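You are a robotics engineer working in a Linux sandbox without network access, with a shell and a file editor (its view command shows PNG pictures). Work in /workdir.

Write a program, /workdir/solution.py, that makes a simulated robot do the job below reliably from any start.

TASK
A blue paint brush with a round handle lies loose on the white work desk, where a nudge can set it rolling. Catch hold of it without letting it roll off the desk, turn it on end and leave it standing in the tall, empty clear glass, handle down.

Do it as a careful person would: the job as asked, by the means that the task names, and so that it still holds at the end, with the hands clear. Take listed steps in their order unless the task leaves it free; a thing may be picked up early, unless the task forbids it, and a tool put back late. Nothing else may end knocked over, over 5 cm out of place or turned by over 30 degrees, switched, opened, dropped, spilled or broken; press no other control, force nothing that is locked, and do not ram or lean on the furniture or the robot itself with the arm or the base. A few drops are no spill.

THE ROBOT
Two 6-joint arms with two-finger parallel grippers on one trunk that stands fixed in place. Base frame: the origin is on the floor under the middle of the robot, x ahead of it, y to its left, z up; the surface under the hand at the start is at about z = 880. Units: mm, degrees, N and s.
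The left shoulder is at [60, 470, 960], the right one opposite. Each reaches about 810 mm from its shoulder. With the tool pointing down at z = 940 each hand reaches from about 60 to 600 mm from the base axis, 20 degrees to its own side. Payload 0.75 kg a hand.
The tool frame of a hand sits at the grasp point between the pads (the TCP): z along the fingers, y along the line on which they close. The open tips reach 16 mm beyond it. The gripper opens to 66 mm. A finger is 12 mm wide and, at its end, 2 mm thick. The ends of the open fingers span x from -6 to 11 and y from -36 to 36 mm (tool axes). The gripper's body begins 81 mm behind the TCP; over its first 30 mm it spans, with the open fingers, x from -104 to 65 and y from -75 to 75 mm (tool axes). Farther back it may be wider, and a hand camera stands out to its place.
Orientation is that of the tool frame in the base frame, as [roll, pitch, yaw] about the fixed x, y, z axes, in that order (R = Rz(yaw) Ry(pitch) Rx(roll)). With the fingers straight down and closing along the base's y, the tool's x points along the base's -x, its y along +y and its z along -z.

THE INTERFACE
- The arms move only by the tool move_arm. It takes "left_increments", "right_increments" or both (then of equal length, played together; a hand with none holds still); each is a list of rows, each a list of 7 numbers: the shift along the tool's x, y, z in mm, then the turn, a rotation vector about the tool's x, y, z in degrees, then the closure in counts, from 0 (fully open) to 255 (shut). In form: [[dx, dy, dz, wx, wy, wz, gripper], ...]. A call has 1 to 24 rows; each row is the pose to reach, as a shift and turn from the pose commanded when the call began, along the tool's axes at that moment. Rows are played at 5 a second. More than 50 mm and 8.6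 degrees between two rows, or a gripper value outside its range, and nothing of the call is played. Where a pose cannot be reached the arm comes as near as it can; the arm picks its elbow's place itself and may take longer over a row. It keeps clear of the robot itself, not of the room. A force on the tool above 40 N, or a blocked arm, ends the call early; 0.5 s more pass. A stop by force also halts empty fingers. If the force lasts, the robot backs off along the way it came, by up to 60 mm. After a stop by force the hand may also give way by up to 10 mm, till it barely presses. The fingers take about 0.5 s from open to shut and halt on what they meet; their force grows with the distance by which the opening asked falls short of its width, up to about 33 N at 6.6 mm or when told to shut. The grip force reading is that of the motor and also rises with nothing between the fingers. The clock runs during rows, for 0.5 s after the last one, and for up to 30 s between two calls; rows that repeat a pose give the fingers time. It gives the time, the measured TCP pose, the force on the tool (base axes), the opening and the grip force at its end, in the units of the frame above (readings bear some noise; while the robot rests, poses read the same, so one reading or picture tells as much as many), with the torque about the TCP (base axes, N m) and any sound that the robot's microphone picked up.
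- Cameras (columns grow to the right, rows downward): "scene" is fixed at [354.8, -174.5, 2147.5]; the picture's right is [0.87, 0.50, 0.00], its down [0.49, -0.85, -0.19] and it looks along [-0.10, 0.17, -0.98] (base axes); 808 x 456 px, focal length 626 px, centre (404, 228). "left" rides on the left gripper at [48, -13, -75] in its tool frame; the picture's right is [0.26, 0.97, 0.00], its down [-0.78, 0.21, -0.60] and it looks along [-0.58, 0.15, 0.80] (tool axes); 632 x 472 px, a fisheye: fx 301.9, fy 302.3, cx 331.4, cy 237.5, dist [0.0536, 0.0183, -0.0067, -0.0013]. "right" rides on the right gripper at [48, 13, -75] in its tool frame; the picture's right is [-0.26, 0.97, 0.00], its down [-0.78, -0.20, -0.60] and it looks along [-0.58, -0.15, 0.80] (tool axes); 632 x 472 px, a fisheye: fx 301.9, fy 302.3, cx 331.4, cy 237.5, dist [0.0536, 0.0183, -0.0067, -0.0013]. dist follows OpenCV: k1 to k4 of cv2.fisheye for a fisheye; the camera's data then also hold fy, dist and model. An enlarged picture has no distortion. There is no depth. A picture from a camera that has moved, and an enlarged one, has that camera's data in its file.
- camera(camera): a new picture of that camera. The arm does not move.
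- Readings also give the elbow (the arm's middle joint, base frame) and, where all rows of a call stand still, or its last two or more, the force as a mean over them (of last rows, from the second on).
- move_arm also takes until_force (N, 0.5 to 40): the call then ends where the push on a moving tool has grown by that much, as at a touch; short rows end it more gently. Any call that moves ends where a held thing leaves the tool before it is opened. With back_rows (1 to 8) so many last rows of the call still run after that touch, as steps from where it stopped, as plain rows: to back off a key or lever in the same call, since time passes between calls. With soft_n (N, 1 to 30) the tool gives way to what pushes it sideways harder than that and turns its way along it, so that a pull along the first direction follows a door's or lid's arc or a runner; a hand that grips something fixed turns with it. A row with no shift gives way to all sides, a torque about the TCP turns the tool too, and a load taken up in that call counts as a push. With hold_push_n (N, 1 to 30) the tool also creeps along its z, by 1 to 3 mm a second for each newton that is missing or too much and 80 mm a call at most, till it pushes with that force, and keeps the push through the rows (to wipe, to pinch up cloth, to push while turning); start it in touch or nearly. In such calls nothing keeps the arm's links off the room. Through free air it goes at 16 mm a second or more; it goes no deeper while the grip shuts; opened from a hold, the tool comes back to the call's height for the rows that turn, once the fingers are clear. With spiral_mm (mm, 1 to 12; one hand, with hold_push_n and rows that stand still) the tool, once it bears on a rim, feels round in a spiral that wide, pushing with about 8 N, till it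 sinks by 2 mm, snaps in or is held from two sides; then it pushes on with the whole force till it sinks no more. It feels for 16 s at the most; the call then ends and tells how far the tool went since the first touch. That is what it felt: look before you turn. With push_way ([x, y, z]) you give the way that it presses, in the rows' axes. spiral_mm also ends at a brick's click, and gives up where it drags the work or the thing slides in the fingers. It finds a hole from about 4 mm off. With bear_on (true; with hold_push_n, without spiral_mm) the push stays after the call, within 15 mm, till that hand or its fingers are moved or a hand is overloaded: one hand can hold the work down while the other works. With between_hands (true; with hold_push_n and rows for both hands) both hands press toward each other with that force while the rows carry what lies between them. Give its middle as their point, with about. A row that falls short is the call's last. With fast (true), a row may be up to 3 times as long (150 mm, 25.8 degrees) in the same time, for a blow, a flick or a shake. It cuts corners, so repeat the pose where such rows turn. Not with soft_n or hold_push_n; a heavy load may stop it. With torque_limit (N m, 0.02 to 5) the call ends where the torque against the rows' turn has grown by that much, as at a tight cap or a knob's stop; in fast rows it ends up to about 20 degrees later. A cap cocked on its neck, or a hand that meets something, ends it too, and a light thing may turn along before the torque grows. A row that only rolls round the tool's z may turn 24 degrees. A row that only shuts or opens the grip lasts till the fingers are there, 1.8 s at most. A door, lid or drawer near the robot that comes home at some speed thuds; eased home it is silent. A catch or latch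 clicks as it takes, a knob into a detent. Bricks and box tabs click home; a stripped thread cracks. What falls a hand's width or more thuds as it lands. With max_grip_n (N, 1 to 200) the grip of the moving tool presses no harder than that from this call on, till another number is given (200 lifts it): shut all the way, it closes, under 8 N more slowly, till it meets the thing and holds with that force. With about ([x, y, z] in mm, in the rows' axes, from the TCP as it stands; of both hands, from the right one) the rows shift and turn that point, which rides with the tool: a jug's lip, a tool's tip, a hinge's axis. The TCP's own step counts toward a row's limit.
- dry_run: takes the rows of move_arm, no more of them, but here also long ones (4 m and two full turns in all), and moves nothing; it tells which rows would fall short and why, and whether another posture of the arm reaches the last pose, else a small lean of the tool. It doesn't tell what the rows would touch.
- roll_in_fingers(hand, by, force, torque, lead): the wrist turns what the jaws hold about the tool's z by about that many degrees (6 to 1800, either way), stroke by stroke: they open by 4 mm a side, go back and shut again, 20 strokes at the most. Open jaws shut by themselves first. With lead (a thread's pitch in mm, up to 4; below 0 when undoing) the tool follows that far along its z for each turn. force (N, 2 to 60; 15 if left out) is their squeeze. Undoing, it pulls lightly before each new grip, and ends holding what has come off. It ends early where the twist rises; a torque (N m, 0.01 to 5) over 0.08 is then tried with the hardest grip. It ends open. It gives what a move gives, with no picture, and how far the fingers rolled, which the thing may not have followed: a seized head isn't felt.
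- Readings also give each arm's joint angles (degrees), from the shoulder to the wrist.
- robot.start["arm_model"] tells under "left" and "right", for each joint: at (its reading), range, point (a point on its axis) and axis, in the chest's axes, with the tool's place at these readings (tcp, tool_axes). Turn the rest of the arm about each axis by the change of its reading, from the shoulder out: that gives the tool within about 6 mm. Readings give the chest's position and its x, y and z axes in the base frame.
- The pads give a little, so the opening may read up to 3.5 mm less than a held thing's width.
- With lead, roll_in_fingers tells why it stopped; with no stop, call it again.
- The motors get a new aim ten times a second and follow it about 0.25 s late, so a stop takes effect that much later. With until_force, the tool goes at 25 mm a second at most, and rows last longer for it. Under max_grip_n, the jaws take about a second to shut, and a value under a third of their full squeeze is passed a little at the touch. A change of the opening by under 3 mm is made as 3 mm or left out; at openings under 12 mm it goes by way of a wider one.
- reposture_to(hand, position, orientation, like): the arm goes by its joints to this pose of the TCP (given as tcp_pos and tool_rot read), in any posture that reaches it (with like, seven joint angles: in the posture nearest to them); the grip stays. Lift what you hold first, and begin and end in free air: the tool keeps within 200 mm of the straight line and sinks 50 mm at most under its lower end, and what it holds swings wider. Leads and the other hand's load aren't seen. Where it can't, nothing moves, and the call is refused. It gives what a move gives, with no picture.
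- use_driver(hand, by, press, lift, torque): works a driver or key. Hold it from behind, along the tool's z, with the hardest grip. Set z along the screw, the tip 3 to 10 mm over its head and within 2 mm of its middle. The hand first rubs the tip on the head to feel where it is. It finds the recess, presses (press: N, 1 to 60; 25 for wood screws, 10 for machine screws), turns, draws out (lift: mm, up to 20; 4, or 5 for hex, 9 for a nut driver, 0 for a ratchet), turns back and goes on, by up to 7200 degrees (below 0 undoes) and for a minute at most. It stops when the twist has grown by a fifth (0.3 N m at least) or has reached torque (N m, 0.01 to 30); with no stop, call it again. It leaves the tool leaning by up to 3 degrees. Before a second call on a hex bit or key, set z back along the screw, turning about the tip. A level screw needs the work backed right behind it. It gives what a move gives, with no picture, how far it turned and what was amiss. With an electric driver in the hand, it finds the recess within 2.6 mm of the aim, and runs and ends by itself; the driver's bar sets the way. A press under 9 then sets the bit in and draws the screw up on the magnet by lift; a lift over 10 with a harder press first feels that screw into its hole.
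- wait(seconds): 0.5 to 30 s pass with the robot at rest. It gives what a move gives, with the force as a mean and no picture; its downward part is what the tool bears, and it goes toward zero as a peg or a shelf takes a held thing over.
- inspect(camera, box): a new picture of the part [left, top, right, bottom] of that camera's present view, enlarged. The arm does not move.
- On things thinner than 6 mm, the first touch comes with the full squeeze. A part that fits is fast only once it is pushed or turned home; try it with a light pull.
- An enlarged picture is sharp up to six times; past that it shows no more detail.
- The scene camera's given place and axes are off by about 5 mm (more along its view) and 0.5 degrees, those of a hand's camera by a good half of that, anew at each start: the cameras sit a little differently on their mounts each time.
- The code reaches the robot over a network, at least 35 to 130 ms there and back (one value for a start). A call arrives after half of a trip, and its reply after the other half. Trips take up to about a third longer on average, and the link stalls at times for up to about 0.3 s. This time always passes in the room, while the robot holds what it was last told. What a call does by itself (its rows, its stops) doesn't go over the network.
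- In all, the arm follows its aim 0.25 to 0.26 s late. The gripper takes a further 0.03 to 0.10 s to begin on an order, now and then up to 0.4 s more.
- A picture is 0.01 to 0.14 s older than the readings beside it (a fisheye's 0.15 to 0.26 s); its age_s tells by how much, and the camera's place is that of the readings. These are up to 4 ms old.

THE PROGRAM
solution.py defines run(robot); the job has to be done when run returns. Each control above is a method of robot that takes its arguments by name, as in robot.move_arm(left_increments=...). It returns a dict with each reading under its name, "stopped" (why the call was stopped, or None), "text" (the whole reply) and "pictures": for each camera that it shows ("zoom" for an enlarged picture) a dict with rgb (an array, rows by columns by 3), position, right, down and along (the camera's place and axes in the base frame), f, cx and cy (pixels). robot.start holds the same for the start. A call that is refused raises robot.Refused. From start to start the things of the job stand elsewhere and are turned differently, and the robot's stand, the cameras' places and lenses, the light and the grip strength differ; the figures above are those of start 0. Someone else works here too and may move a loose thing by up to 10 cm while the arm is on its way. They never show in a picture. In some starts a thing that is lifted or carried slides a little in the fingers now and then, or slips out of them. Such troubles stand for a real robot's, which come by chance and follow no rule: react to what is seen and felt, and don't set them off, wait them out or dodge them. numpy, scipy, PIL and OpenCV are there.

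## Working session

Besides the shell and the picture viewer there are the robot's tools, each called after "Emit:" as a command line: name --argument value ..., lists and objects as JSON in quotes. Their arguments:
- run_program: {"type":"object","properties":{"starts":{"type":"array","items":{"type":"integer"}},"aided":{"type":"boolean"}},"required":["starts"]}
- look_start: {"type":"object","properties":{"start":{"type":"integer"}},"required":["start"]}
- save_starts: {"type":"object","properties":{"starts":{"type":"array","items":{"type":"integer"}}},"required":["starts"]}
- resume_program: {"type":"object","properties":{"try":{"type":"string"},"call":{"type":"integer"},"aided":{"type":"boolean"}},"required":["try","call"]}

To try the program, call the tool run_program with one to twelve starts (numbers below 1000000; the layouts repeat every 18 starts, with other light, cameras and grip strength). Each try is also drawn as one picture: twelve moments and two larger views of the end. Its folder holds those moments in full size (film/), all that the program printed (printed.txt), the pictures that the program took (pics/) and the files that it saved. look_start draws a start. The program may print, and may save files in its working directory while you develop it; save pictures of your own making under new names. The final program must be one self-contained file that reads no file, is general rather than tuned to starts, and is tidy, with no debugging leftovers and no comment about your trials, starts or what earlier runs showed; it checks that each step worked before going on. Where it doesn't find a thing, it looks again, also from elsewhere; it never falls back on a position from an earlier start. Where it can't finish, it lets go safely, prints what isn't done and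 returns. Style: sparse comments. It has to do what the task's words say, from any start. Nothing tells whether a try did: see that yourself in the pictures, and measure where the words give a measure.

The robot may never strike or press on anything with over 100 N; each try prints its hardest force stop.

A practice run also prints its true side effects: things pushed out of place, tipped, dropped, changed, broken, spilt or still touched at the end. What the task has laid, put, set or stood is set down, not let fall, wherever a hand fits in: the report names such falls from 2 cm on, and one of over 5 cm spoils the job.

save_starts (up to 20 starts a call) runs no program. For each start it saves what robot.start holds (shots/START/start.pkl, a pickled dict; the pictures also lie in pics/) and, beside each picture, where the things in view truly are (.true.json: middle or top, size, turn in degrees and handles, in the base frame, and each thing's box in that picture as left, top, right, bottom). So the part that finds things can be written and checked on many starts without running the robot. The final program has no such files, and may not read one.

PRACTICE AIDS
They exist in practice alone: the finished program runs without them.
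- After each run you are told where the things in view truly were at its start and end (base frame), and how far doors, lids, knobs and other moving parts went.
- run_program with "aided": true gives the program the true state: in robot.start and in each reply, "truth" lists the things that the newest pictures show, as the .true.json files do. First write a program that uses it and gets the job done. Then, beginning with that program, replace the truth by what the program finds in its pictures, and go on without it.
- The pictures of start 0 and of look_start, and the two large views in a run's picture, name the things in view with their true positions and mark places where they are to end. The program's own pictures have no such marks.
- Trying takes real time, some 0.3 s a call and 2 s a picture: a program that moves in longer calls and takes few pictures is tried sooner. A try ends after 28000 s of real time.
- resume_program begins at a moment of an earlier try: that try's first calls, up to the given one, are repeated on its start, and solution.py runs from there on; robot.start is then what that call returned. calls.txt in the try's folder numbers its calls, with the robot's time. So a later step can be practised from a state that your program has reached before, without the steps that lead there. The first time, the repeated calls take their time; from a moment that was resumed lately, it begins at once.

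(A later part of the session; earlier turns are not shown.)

Emit:
run_program --starts '[1017,1018,1019,1020,1021,1022,1023,1024,1025]'

```text
start 1017: the program ran to its end; ended at 149 s after 107 calls; force stops 0; side effects: none; picture: runs/023_start1017/film.png
truly, at the start (base frame, mm): art brush middle [425.0, 352.0, 885.0], turned -124.0 degrees; jar of brushes top [496.0, -73.0, 894.0], turned -79.0 degrees; focal bead middle [550.0, 350.0, 891.0], turned -90.0 degrees; focal bead middle [570.0, 315.0, 891.0], turned -90.0 degrees; focal bead middle [550.0, 280.0, 891.0], turned -90.0 degrees; tall glass middle [496.0, -73.0, 955.0], turned -79.0 degrees; wet resin bezel pendant middle [570.0, 450.0, 882.0], turned -70.0 degrees; cured resin bezel pendant middle [550.0, 515.0, 882.0], turned -105.0 degrees; jewelry pliers middle [643.0, 267.0, 888.0], turned -70.0 degrees; green finished dish middle [575.0, 620.0, 891.0], turned -90.0 degrees; picked heart charm middle [582.0, -50.0, 887.0], turned -84.0 degrees; picked star charm middle [610.0, -50.0, 887.0], turned -90.0 degrees; cream sorting dish middle [610.0, -50.0, 891.0], turned -90.0 degrees; pink pick dish middle [620.0, 110.0, 891.0], turned -90.0 degrees; badge kit middle [583.0, -220.0, 883.0], turned -90.0 degrees; picked bear charm middle [638.0, -50.0, 887.0], turned -90.0 degrees
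truly, at the end (base frame, mm): art brush middle [491.0, -91.0, 1005.0], turned -107.0 degrees; jar of brushes top [496.0, -73.0, 894.0], turned -79.0 degrees; ordered wristlet middle [570.0, -533.0, 1021.0], turned 0.0 degrees; focal bead middle [550.0, 350.0, 891.0], turned -90.0 degrees; order stand middle [570.0, -480.0, 985.0], turned -90.0 degrees; cured resin bezel pendant middle [550.0, 515.0, 882.0], turned -105.0 degrees; wet resin bezel pendant middle [570.0, 450.0, 882.0], turned -70.0 degrees; focal bead middle [550.0, 280.0, 891.0], turned -90.0 degrees; focal bead middle [570.0, 315.0, 891.0], turned -90.0 degrees; badge kit middle [573.0, -350.0, 883.0], turned -90.0 degrees; badge kit middle [581.0, -285.0, 883.0], turned -90.0 degrees; green finished dish middle [575.0, 620.0, 891.0], turned -90.0 degrees; badge kit middle [583.0, -220.0, 883.0], turned -90.0 degrees
truly, parts that move: bead scale tare button slides from 0 (shut) to 2 (open) mm: -0 at the start, -0 to -0 on the way, -0 at the end; badge press lever turns from 0 (shut) to 55 (open) degrees: -0 at the start, -0 to -0 on the way, -0 at the end; badge press ram slides from 0 (shut) to 48 (open) mm: -0 at the start, -0 to -0 on the way, -0 at the end; label maker power switch turns from 0 (shut) to 36 (open) degrees: -0 at the start, -0 to -0 on the way, -0 at the end; label maker print button slides from 0 (shut) to 3 (open) mm: -0 at the start, -0 to -0 on the way, -0 at the end
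Taking a fresh look: the brush isn't under the hand.
Taking a fresh look: the brush slipped out of the fingers.
Taking a fresh look: the brush has shifted in the fingers.
The brush stands in the glass, handle down.

start 1018: the program ran to its end; ended at 96 s after 64 calls; force stops 0; side effects: none; picture: runs/023_start1018/film.png
truly, at the start (base frame, mm): art brush middle [381.0, 248.0, 885.0], turned -120.0 degrees; jar of brushes top [354.0, -14.0, 894.0], turned -27.0 degrees; tall glass middle [354.0, -14.0, 955.0], turned -27.0 degrees; focal bead middle [500.0, 250.0, 891.0], turned -90.0 degrees; focal bead middle [500.0, 180.0, 891.0], turned -90.0 degrees; focal bead middle [520.0, 215.0, 891.0], turned -90.0 degrees; wet resin bezel pendant middle [520.0, 350.0, 882.0], turned -70.0 degrees; cured resin bezel pendant middle [500.0, 415.0, 882.0], turned -105.0 degrees; picked heart charm middle [532.0, -150.0, 887.0], turned -84.0 degrees; pink pick dish middle [570.0, 10.0, 891.0], turned -90.0 degrees; jewelry pliers middle [593.0, 166.0, 888.0], turned -70.0 degrees; picked star charm middle [560.0, -150.0, 887.0], turned -90.0 degrees; cream sorting dish middle [560.0, -150.0, 891.0], turned -90.0 degrees; picked bear charm middle [588.0, -150.0, 887.0], turned -90.0 degrees; green finished dish middle [525.0, 520.0, 891.0], turned -90.0 degrees; badge kit middle [533.0, -320.0, 883.0], turned -90.0 degrees
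truly, at the end (base frame, mm): art brush middle [339.0, -1.0, 1005.0], turned 153.0 degrees; jar of brushes top [354.0, -14.0, 894.0], turned -27.0 degrees; cured resin bezel pendant middle [500.0, 415.0, 882.0], turned -105.0 degrees; ordered wristlet middle [520.0, -633.0, 1021.0], turned 0.0 degrees; wet resin bezel pendant middle [520.0, 350.0, 882.0], turned -70.0 degrees; badge kit middle [523.0, -450.0, 883.0], turned -90.0 degrees; badge kit middle [531.0, -385.0, 883.0], turned -90.0 degrees; green finished dish middle [525.0, 520.0, 891.0], turned -90.0 degrees; focal bead middle [500.0, 250.0, 891.0], turned -90.0 degrees; badge kit middle [533.0, -320.0, 883.0], turned -90.0 degrees; order stand middle [520.0, -580.0, 985.0], turned -90.0 degrees; focal bead middle [520.0, 215.0, 891.0], turned -90.0 degrees; focal bead middle [500.0, 180.0, 891.0], turned -90.0 degrees; badge press lever middle [699.0, -437.0, 1128.0], turned to -0.0 degrees (shut 0.0, open 55.0); letter stamping press letter dial middle [666.0, -575.0, 1007.0], turned to 0.0 degrees (shut 0.0, open 300.0)
truly, parts that move: eyelet press lever turns from 0 (shut) to 55 (open) degrees: -0 at the start, -0 to -0 on the way, -0 at the end; bead scale tare button slides from 0 (shut) to 2 (open) mm: -0 at the start, -0 to -0 on the way, -0 at the end; badge press lever turns from 0 (shut) to 55 (open) degrees: -0 at the start, -0 to -0 on the way, -0 at the end; letter stamping press letter dial turns from 0 (shut) to 300 (open) degrees: 0 at the start, 0 to 0 on the way, 0 at the end
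The brush stands in the glass, handle down.

start 1019: the program ran to its end; ended at 98 s after 62 calls; force stops 0; side effects: none; picture: runs/023_start1019/film.png
truly, at the start (base frame, mm): art brush middle [313.0, 141.0, 885.0], turned -53.0 degrees; jar of brushes top [241.0, -45.0, 894.0], turned -116.0 degrees; tall glass middle [241.0, -45.0, 955.0], turned -116.0 degrees; focal bead middle [500.0, 250.0, 891.0], turned -90.0 degrees; focal bead middle [500.0, 180.0, 891.0], turned -90.0 degrees; focal bead middle [520.0, 215.0, 891.0], turned -90.0 degrees; wet resin bezel pendant middle [520.0, 350.0, 882.0], turned -70.0 degrees; jewelry pliers middle [593.0, 166.0, 888.0], turned -70.0 degrees; cured resin bezel pendant middle [500.0, 415.0, 882.0], turned -105.0 degrees; picked heart charm middle [532.0, -150.0, 887.0], turned -84.0 degrees; picked star charm middle [560.0, -150.0, 887.0], turned -90.0 degrees; cream sorting dish middle [560.0, -150.0, 891.0], turned -90.0 degrees; pink pick dish middle [570.0, 10.0, 891.0], turned -90.0 degrees; picked bear charm middle [588.0, -150.0, 887.0], turned -90.0 degrees; green finished dish middle [525.0, 520.0, 891.0], turned -90.0 degrees; badge kit middle [533.0, -320.0, 883.0], turned -90.0 degrees
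truly, at the end (base frame, mm): art brush middle [249.0, -61.0, 1005.0], turned -72.0 degrees; jar of brushes top [241.0, -45.0, 894.0], turned -116.0 degrees; ordered wristlet middle [520.0, -633.0, 1021.0], turned 0.0 degrees; badge kit middle [523.0, -450.0, 883.0], turned -90.0 degrees; wet resin bezel pendant middle [520.0, 350.0, 882.0], turned -70.0 degrees; badge kit middle [531.0, -385.0, 883.0], turned -90.0 degrees; focal bead middle [500.0, 250.0, 891.0], turned -90.0 degrees; green finished dish middle [525.0, 520.0, 891.0], turned -90.0 degrees; badge kit middle [533.0, -320.0, 883.0], turned -90.0 degrees; order stand middle [520.0, -580.0, 985.0], turned -90.0 degrees; focal bead middle [520.0, 215.0, 891.0], turned -90.0 degrees; focal bead middle [500.0, 180.0, 891.0], turned -90.0 degrees; tall glass middle [241.0, -45.0, 955.0], turned -116.0 degrees; badge press lever middle [699.0, -437.0, 1128.0], turned to -0.0 degrees (shut 0.0, open 55.0); picked heart charm middle [532.0, -150.0, 887.0], turned -84.0 degrees; letter stamping press letter dial middle [666.0, -575.0, 1007.0], turned to 0.0 degrees (shut 0.0, open 300.0)
truly, parts that move: badge press lever turns from 0 (shut) to 55 (open) degrees: -0 at the start, -0 to -0 on the way, -0 at the end; letter stamping press letter dial turns from 0 (shut) to 300 (open) degrees: 0 at the start, 0 to 0 on the way, 0 at the end
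The brush stands in the glass, handle down.

start 1020: the program ran to its end; ended at 102 s after 72 calls; force stops 0; side effects: none; picture: runs/023_start1020/film.png
truly, at the start (base frame, mm): art brush middle [392.0, 155.0, 885.0], turned 33.0 degrees; jar of brushes top [446.0, -144.0, 894.0], turned -8.0 degrees; tall glass middle [446.0, -144.0, 955.0], turned -8.0 degrees; focal bead middle [550.0, 230.0, 891.0], turned -90.0 degrees; picked heart charm middle [582.0, -100.0, 887.0], turned -84.0 degrees; focal bead middle [570.0, 265.0, 891.0], turned -90.0 degrees; focal bead middle [550.0, 300.0, 891.0], turned -90.0 degrees; picked star charm middle [610.0, -100.0, 887.0], turned -90.0 degrees; cream sorting dish middle [610.0, -100.0, 891.0], turned -90.0 degrees; badge kit middle [583.0, -270.0, 883.0], turned -90.0 degrees; pink pick dish middle [620.0, 60.0, 891.0], turned -90.0 degrees; picked bear charm middle [638.0, -100.0, 887.0], turned -90.0 degrees; jewelry pliers middle [643.0, 217.0, 888.0], turned -70.0 degrees; badge kit middle [581.0, -335.0, 883.0], turned -90.0 degrees
truly, at the end (base frame, mm): art brush middle [450.0, -125.0, 1005.0], turned 85.0 degrees; jar of brushes top [446.0, -144.0, 894.0], turned -8.0 degrees; cured resin bezel pendant middle [550.0, 465.0, 882.0], turned -105.0 degrees; tall glass middle [446.0, -144.0, 955.0], turned -8.0 degrees; focal bead middle [550.0, 300.0, 891.0], turned -90.0 degrees; wet resin bezel pendant middle [570.0, 400.0, 882.0], turned -70.0 degrees; badge kit middle [573.0, -400.0, 883.0], turned -90.0 degrees; order stand middle [570.0, -530.0, 985.0], turned -90.0 degrees; badge kit middle [581.0, -335.0, 883.0], turned -90.0 degrees; focal bead middle [570.0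, 265.0, 891.0], turned -90.0 degrees; focal bead middle [550.0, 230.0, 891.0], turned -90.0 degrees; green finished dish middle [575.0, 570.0, 891.0], turned -90.0 degrees; badge kit middle [583.0, -270.0, 883.0], turned -90.0 degrees
truly, parts that move: badge press lever turns from 0 (shut) to 55 (open) degrees: -0 at the start, -0 to -0 on the way, -0 at the end; badge press ram slides from 0 (shut) to 48 (open) mm: -0 at the start, -0 to -0 on the way, -0 at the end; bead scale tare button slides from 0 (shut) to 2 (open) mm: -0 at the start, -0 to -0 on the way, -0 at the end; label maker power switch turns from 0 (shut) to 36 (open) degrees: -0 at the start, -0 to -0 on the way, -0 at the end; label maker print button slides from 0 (shut) to 3 (open) mm: -0 at the start, -0 to -0 on the way, -0 at the end
Taking a fresh look: the brush isn't under the hand.
The brush stands in the glass, handle down.

start 1021: the program ran to its end; ended at 99 s after 61 calls; force stops 0; side effects: none; picture: runs/023_start1021/film.png
truly, at the start (base frame, mm): art brush middle [349.0, 266.0, 885.0], turned -29.0 degrees; jar of brushes top [255.0, -166.0, 894.0], turned -144.0 degrees; tall glass middle [255.0, -166.0, 955.0], turned -144.0 degrees; focal bead middle [500.0, 250.0, 891.0], turned -90.0 degrees; focal bead middle [500.0, 180.0, 891.0], turned -90.0 degrees; focal bead middle [520.0, 215.0, 891.0], turned -90.0 degrees; wet resin bezel pendant middle [520.0, 350.0, 882.0], turned -70.0 degrees; cured resin bezel pendant middle [500.0, 415.0, 882.0], turned -105.0 degrees; jewelry pliers middle [593.0, 166.0, 888.0], turned -70.0 degrees; picked heart charm middle [532.0, -150.0, 887.0], turned -84.0 degrees; picked star charm middle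 [560.0, -150.0, 887.0], turned -90.0 degrees; cream sorting dish middle [560.0, -150.0, 891.0], turned -90.0 degrees; pink pick dish middle [570.0, 10.0, 891.0], turned -90.0 degrees; picked bear charm middle [588.0, -150.0, 887.0], turned -90.0 degrees; green finished dish middle [525.0, 520.0, 891.0], turned -90.0 degrees; badge kit middle [533.0, -320.0, 883.0], turned -90.0 degrees
truly, at the end (base frame, mm): art brush middle [240.0, -152.0, 1005.0], turned 138.0 degrees; jar of brushes top [255.0, -166.0, 894.0], turned -144.0 degrees; tall glass middle [255.0, -166.0, 955.0], turned -144.0 degrees; cured resin bezel pendant middle [500.0, 415.0, 882.0], turned -105.0 degrees; ordered wristlet middle [520.0, -633.0, 1021.0], turned 0.0 degrees; badge kit middle [523.0, -450.0, 883.0], turned -90.0 degrees; badge kit middle [531.0, -385.0, 883.0], turned -90.0 degrees; wet resin bezel pendant middle [520.0, 350.0, 882.0], turned -70.0 degrees; green finished dish middle [525.0, 520.0, 891.0], turned -90.0 degrees; badge kit middle [533.0, -320.0, 883.0], turned -90.0 degrees; focal bead middle [500.0, 250.0, 891.0], turned -90.0 degrees; order stand middle [520.0, -580.0, 985.0], turned -90.0 degrees; focal bead middle [520.0, 215.0, 891.0], turned -90.0 degrees; focal bead middle [500.0, 180.0, 891.0], turned -90.0 degrees; badge press lever middle [699.0, -437.0, 1128.0], turned to -0.0 degrees (shut 0.0, open 55.0); picked heart charm middle [532.0, -150.0, 887.0], turned -84.0 degrees
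truly, parts that move: badge press lever turns from 0 (shut) to 55 (open) degrees: -0 at the start, -0 to -0 on the way, -0 at the end; eyelet press lever turns from 0 (shut) to 55 (open) degrees: -0 at the start, -0 to -0 on the way, -0 at the end; letter stamping press letter dial turns from 0 (shut) to 300 (open) degrees: 0 at the start, 0 to 0 on the way, 0 at the end
The brush stands in the glass, handle down.

start 1022: the program ran to its end; ended at 106 s after 76 calls; force stops 0; side effects: none; picture: runs/023_start1022/film.png
truly, at the start (base frame, mm): art brush middle [365.0, 341.0, 885.0], turned -115.0 degrees; jar of brushes top [320.0, 0.0, 894.0], turned -101.0 degrees; ordered wristlet middle [570.0, -533.0, 1021.0], turned 0.0 degrees; order stand middle [570.0, -480.0, 985.0], turned -90.0 degrees; letter stamping press letter dial middle [716.0, -475.0, 1007.0], turned to 0.0 degrees (shut 0.0, open 300.0); tall glass middle [320.0, 0.0, 955.0], turned -101.0 degrees; focal bead middle [550.0, 280.0, 891.0], turned -90.0 degrees; focal bead middle [550.0, 350.0, 891.0], turned -90.0 degrees; letter stamping press ram middle [760.0, -475.0, 1010.0], slid to -0.0 (shut 0.0, open 46.0); letter stamping press lever middle [749.0, -507.0, 1124.0], turned to -0.0 degrees (shut 0.0, open 55.0); focal bead middle [570.0, 315.0, 891.0], turned -90.0 degrees; badge press lever middle [749.0, -337.0, 1128.0], turned to -0.0 degrees (shut 0.0, open 55.0); badge press ram middle [760.0, -305.0, 992.0], slid to -0.0 (shut 0.0, open 48.0); wet resin bezel pendant middle [570.0, 450.0, 882.0], turned -70.0 degrees; letter stamping press middle [785.0, -475.0, 961.0], turned -90.0 degrees; jewelry pliers middle [643.0, 267.0, 888.0], turned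 -70.0 degrees
truly, at the end (base frame, mm): art brush middle [302.0, 10.0, 1005.0], turned 161.0 degrees; jar of brushes top [320.0, 0.0, 894.0], turned -101.0 degrees; ordered wristlet middle [570.0, -533.0, 1021.0], turned 0.0 degrees; focal bead middle [550.0, 350.0, 891.0], turned -90.0 degrees; order stand middle [570.0, -480.0, 985.0], turned -90.0 degrees; cured resin bezel pendant middle [550.0, 515.0, 882.0], turned -105.0 degrees; focal bead middle [550.0, 280.0, 891.0], turned -90.0 degrees; wet resin bezel pendant middle [570.0, 450.0, 882.0], turned -70.0 degrees; badge kit middle [573.0, -350.0, 883.0], turned -90.0 degrees; focal bead middle [570.0, 315.0, 891.0], turned -90.0 degrees; badge kit middle [581.0, -285.0, 883.0], turned -90.0 degrees; badge kit middle [583.0, -220.0, 883.0], turned -90.0 degrees; green finished dish middle [575.0, 620.0, 891.0], turned -90.0 degrees
truly, parts that move: letter stamping press letter dial turns from 0 (shut) to 300 (open) degrees: 0 at the start, 0 to 0 on the way, 0 at the end; letter stamping press ram slides from 0 (shut) to 46 (open) mm: -0 at the start, -0 to -0 on the way, -0 at the end; letter stamping press lever turns from 0 (shut) to 55 (open) degrees: -0 at the start, -0 to -0 on the way, -0 at the end; badge press lever turns from 0 (shut) to 55 (open) degrees: -0 at the start, -0 to -0 on the way, -0 at the end; badge press ram slides from 0 (shut) to 48 (open) mm: -0 at the start, -0 to -0 on the way, -0 at the end
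Taking a fresh look: the brush has moved.
The brush stands in the glass, handle down.

start 1023: the program ran to its end; ended at 160 s after 114 calls; force stops 0; side effects: none; picture: runs/023_start1023/film.png
truly, at the start (base frame, mm): art brush middle [364.0, 153.0, 885.0], turned -57.0 degrees; jar of brushes top [288.0, -192.0, 894.0], turned -125.0 degrees; tall glass middle [288.0, -192.0, 955.0], turned -125.0 degrees; picked heart charm middle [532.0, -150.0, 887.0], turned -84.0 degrees; focal bead middle [500.0, 180.0, 891.0], turned -90.0 degrees; picked star charm middle [560.0, -150.0, 887.0], turned -90.0 degrees; cream sorting dish middle [560.0, -150.0, 891.0], turned -90.0 degrees; focal bead middle [520.0, 215.0, 891.0], turned -90.0 degrees; focal bead middle [500.0, 250.0, 891.0], turned -90.0 degrees; badge kit middle [533.0, -320.0, 883.0], turned -90.0 degrees; picked bear charm middle [588.0, -150.0, 887.0], turned -90.0 degrees; pink pick dish middle [570.0, 10.0, 891.0], turned -90.0 degrees; jewelry pliers middle [593.0, 166.0, 888.0], turned -70.0 degrees; felt buffing block middle [635.0, -250.0, 897.0], turned -85.0 degrees; wet resin bezel pendant middle [520.0, 350.0, 882.0], turned -70.0 degrees; badge kit middle [523.0, -450.0, 883.0], turned -90.0 degrees
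truly, at the end (base frame, mm): art brush middle [271.0, -184.0, 1005.0], turned 158.0 degrees; jar of brushes top [288.0, -192.0, 894.0], turned -125.0 degrees; tall glass middle [288.0, -192.0, 955.0], turned -125.0 degrees; cured resin bezel pendant middle [500.0, 415.0, 882.0], turned -105.0 degrees; ordered wristlet middle [520.0, -633.0, 1021.0], turned 0.0 degrees; badge kit middle [523.0, -450.0, 883.0], turned -90.0 degrees; badge kit middle [531.0, -385.0, 883.0], turned -90.0 degrees; wet resin bezel pendant middle [520.0, 350.0, 882.0], turned -70.0 degrees; green finished dish middle [525.0, 520.0, 891.0], turned -90.0 degrees; badge kit middle [533.0, -320.0, 883.0], turned -90.0 degrees; focal bead middle [500.0, 250.0, 891.0], turned -90.0 degrees; order stand middle [520.0, -580.0, 985.0], turned -90.0 degrees; focal bead middle [520.0, 215.0, 891.0], turned -90.0 degrees; focal bead middle [500.0, 180.0, 891.0], turned -90.0 degrees; badge press lever middle [699.0, -437.0, 1128.0], turned to -0.0 degrees (shut 0.0, open 55.0); picked heart charm middle [532.0, -150.0, 887.0], turned -84.0 degrees
truly, parts that move: badge press lever turns from 0 (shut) to 55 (open) degrees: -0 at the start, -0 to -0 on the way, -0 at the end; letter stamping press letter dial turns from 0 (shut) to 300 (open) degrees: 0 at the start, 0 to 0 on the way, 0 at the end; bead scale tare button slides from 0 (shut) to 2 (open) mm: -0 at the start, -0 to -0 on the way, -0 at the end
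Taking a fresh look: the brush has moved.
Taking a fresh look: the brush has shifted in the fingers.
The brush stands in the glass, handle down.

start 1024: the program ran to its end; ended at 151 s after 105 calls; force stops 0; side effects: none; picture: runs/023_start1024/film.png
truly, at the start (base frame, mm): art brush middle [326.0, 189.0, 885.0], turned -175.0 degrees; jar of brushes top [261.0, 86.0, 894.0], turned 171.0 degrees; ordered wristlet middle [520.0, -533.0, 1021.0], turned 0.0 degrees; order stand middle [520.0, -480.0, 985.0], turned -90.0 degrees; badge kit middle [523.0, -350.0, 883.0], turned -90.0 degrees; letter stamping press letter dial middle [666.0, -475.0, 1007.0], turned to 0.0 degrees (shut 0.0, open 300.0); badge kit middle [531.0, -285.0, 883.0], turned -90.0 degrees; focal bead middle [500.0, 350.0, 891.0], turned -90.0 degrees; focal bead middle [500.0, 280.0, 891.0], turned -90.0 degrees; letter stamping press ram middle [710.0, -475.0, 1010.0], slid to -0.0 (shut 0.0, open 46.0); focal bead middle [520.0, 315.0, 891.0], turned -90.0 degrees; letter stamping press lever middle [699.0, -507.0, 1124.0], turned to -0.0 degrees (shut 0.0, open 55.0); badge kit middle [533.0, -220.0, 883.0], turned -90.0 degrees; tall glass middle [261.0, 86.0, 955.0], turned 171.0 degrees; badge press lever middle [699.0, -337.0, 1128.0], turned to -0.0 degrees (shut 0.0, open 55.0); wet resin bezel pendant middle [520.0, 450.0, 882.0], turned -70.0 degrees
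truly, at the end (base frame, mm): art brush middle [280.0, 93.0, 1005.0], turned 13.0 degrees; jar of brushes top [261.0, 85.0, 894.0], turned 171.0 degrees; ordered wristlet middle [520.0, -533.0, 1021.0], turned 0.0 degrees; order stand middle [520.0, -480.0, 985.0], turned -90.0 degrees; focal bead middle [500.0, 350.0, 891.0], turned -90.0 degrees; badge kit middle [523.0, -350.0, 883.0], turned -90.0 degrees; cured resin bezel pendant middle [500.0, 515.0, 882.0], turned -105.0 degrees; wet resin bezel pendant middle [520.0, 450.0, 882.0], turned -70.0 degrees; focal bead middle [500.0, 280.0, 891.0], turned -90.0 degrees; focal bead middle [520.0, 315.0, 891.0], turned -90.0 degrees; badge kit middle [531.0, -285.0, 883.0], turned -90.0 degrees; tall glass middle [261.0, 85.0, 955.0], turned 171.0 degrees; badge kit middle [533.0, -220.0, 883.0], turned -90.0 degrees; letter stamping press letter dial middle [666.0, -475.0, 1007.0], turned to 0.0 degrees (shut 0.0, open 300.0); green finished dish middle [525.0, 620.0, 891.0], turned -90.0 degrees; jewelry pliers middle [593.0, 267.0, 888.0], turned -70.0 degrees
truly, parts that move: letter stamping press letter dial turns from 0 (shut) to 300 (open) degrees: 0 at the start, 0 to 0 on the way, 0 at the end; letter stamping press ram slides from 0 (shut) to 46 (open) mm: -0 at the start, -0 to -0 on the way, -0 at the end; letter stamping press lever turns from 0 (shut) to 55 (open) degrees: -0 at the start, -0 to -0 on the way, -0 at the end; badge press lever turns from 0 (shut) to 55 (open) degrees: -0 at the start, -0 to -0 on the way, -0 at the end
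Taking a fresh look: the brush isn't under the hand.
The brush stands in the glass, handle down.

start 1025: the program ran to its end; ended at 101 s after 66 calls; force stops 0; side effects: none; picture: runs/023_start1025/film.png
truly, at the start (base frame, mm): art brush middle [385.0, 129.0, 885.0], turned -171.0 degrees; jar of brushes top [330.0, -93.0, 894.0], turned -84.0 degrees; tall glass middle [330.0, -93.0, 955.0], turned -84.0 degrees; focal bead middle [600.0, 130.0, 891.0], turned -90.0 degrees; focal bead middle [600.0, 200.0, 891.0], turned -90.0 degrees; focal bead middle [620.0, 165.0, 891.0], turned -90.0 degrees; picked heart charm middle [632.0, -200.0, 887.0], turned -84.0 degrees; wet resin bezel pendant middle [620.0, 300.0, 882.0], turned -70.0 degrees
truly, at the end (base frame, mm): art brush middle [326.0, -111.0, 1005.0], turned -99.0 degrees; jar of brushes top [330.0, -93.0, 894.0], turned -84.0 degrees; tall glass middle [330.0, -93.0, 955.0], turned -84.0 degrees; cured resin bezel pendant middle [600.0, 365.0, 882.0], turned -105.0 degrees; green finished dish middle [625.0, 470.0, 891.0], turned -90.0 degrees; badge kit middle [631.0, -435.0, 883.0], turned -90.0 degrees; badge kit middle [623.0, -500.0, 883.0], turned -90.0 degrees; badge kit middle [633.0, -370.0, 883.0], turned -90.0 degrees; wet resin bezel pendant middle [620.0, 300.0, 882.0], turned -70.0 degrees
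The brush stands in the glass, handle down.
```

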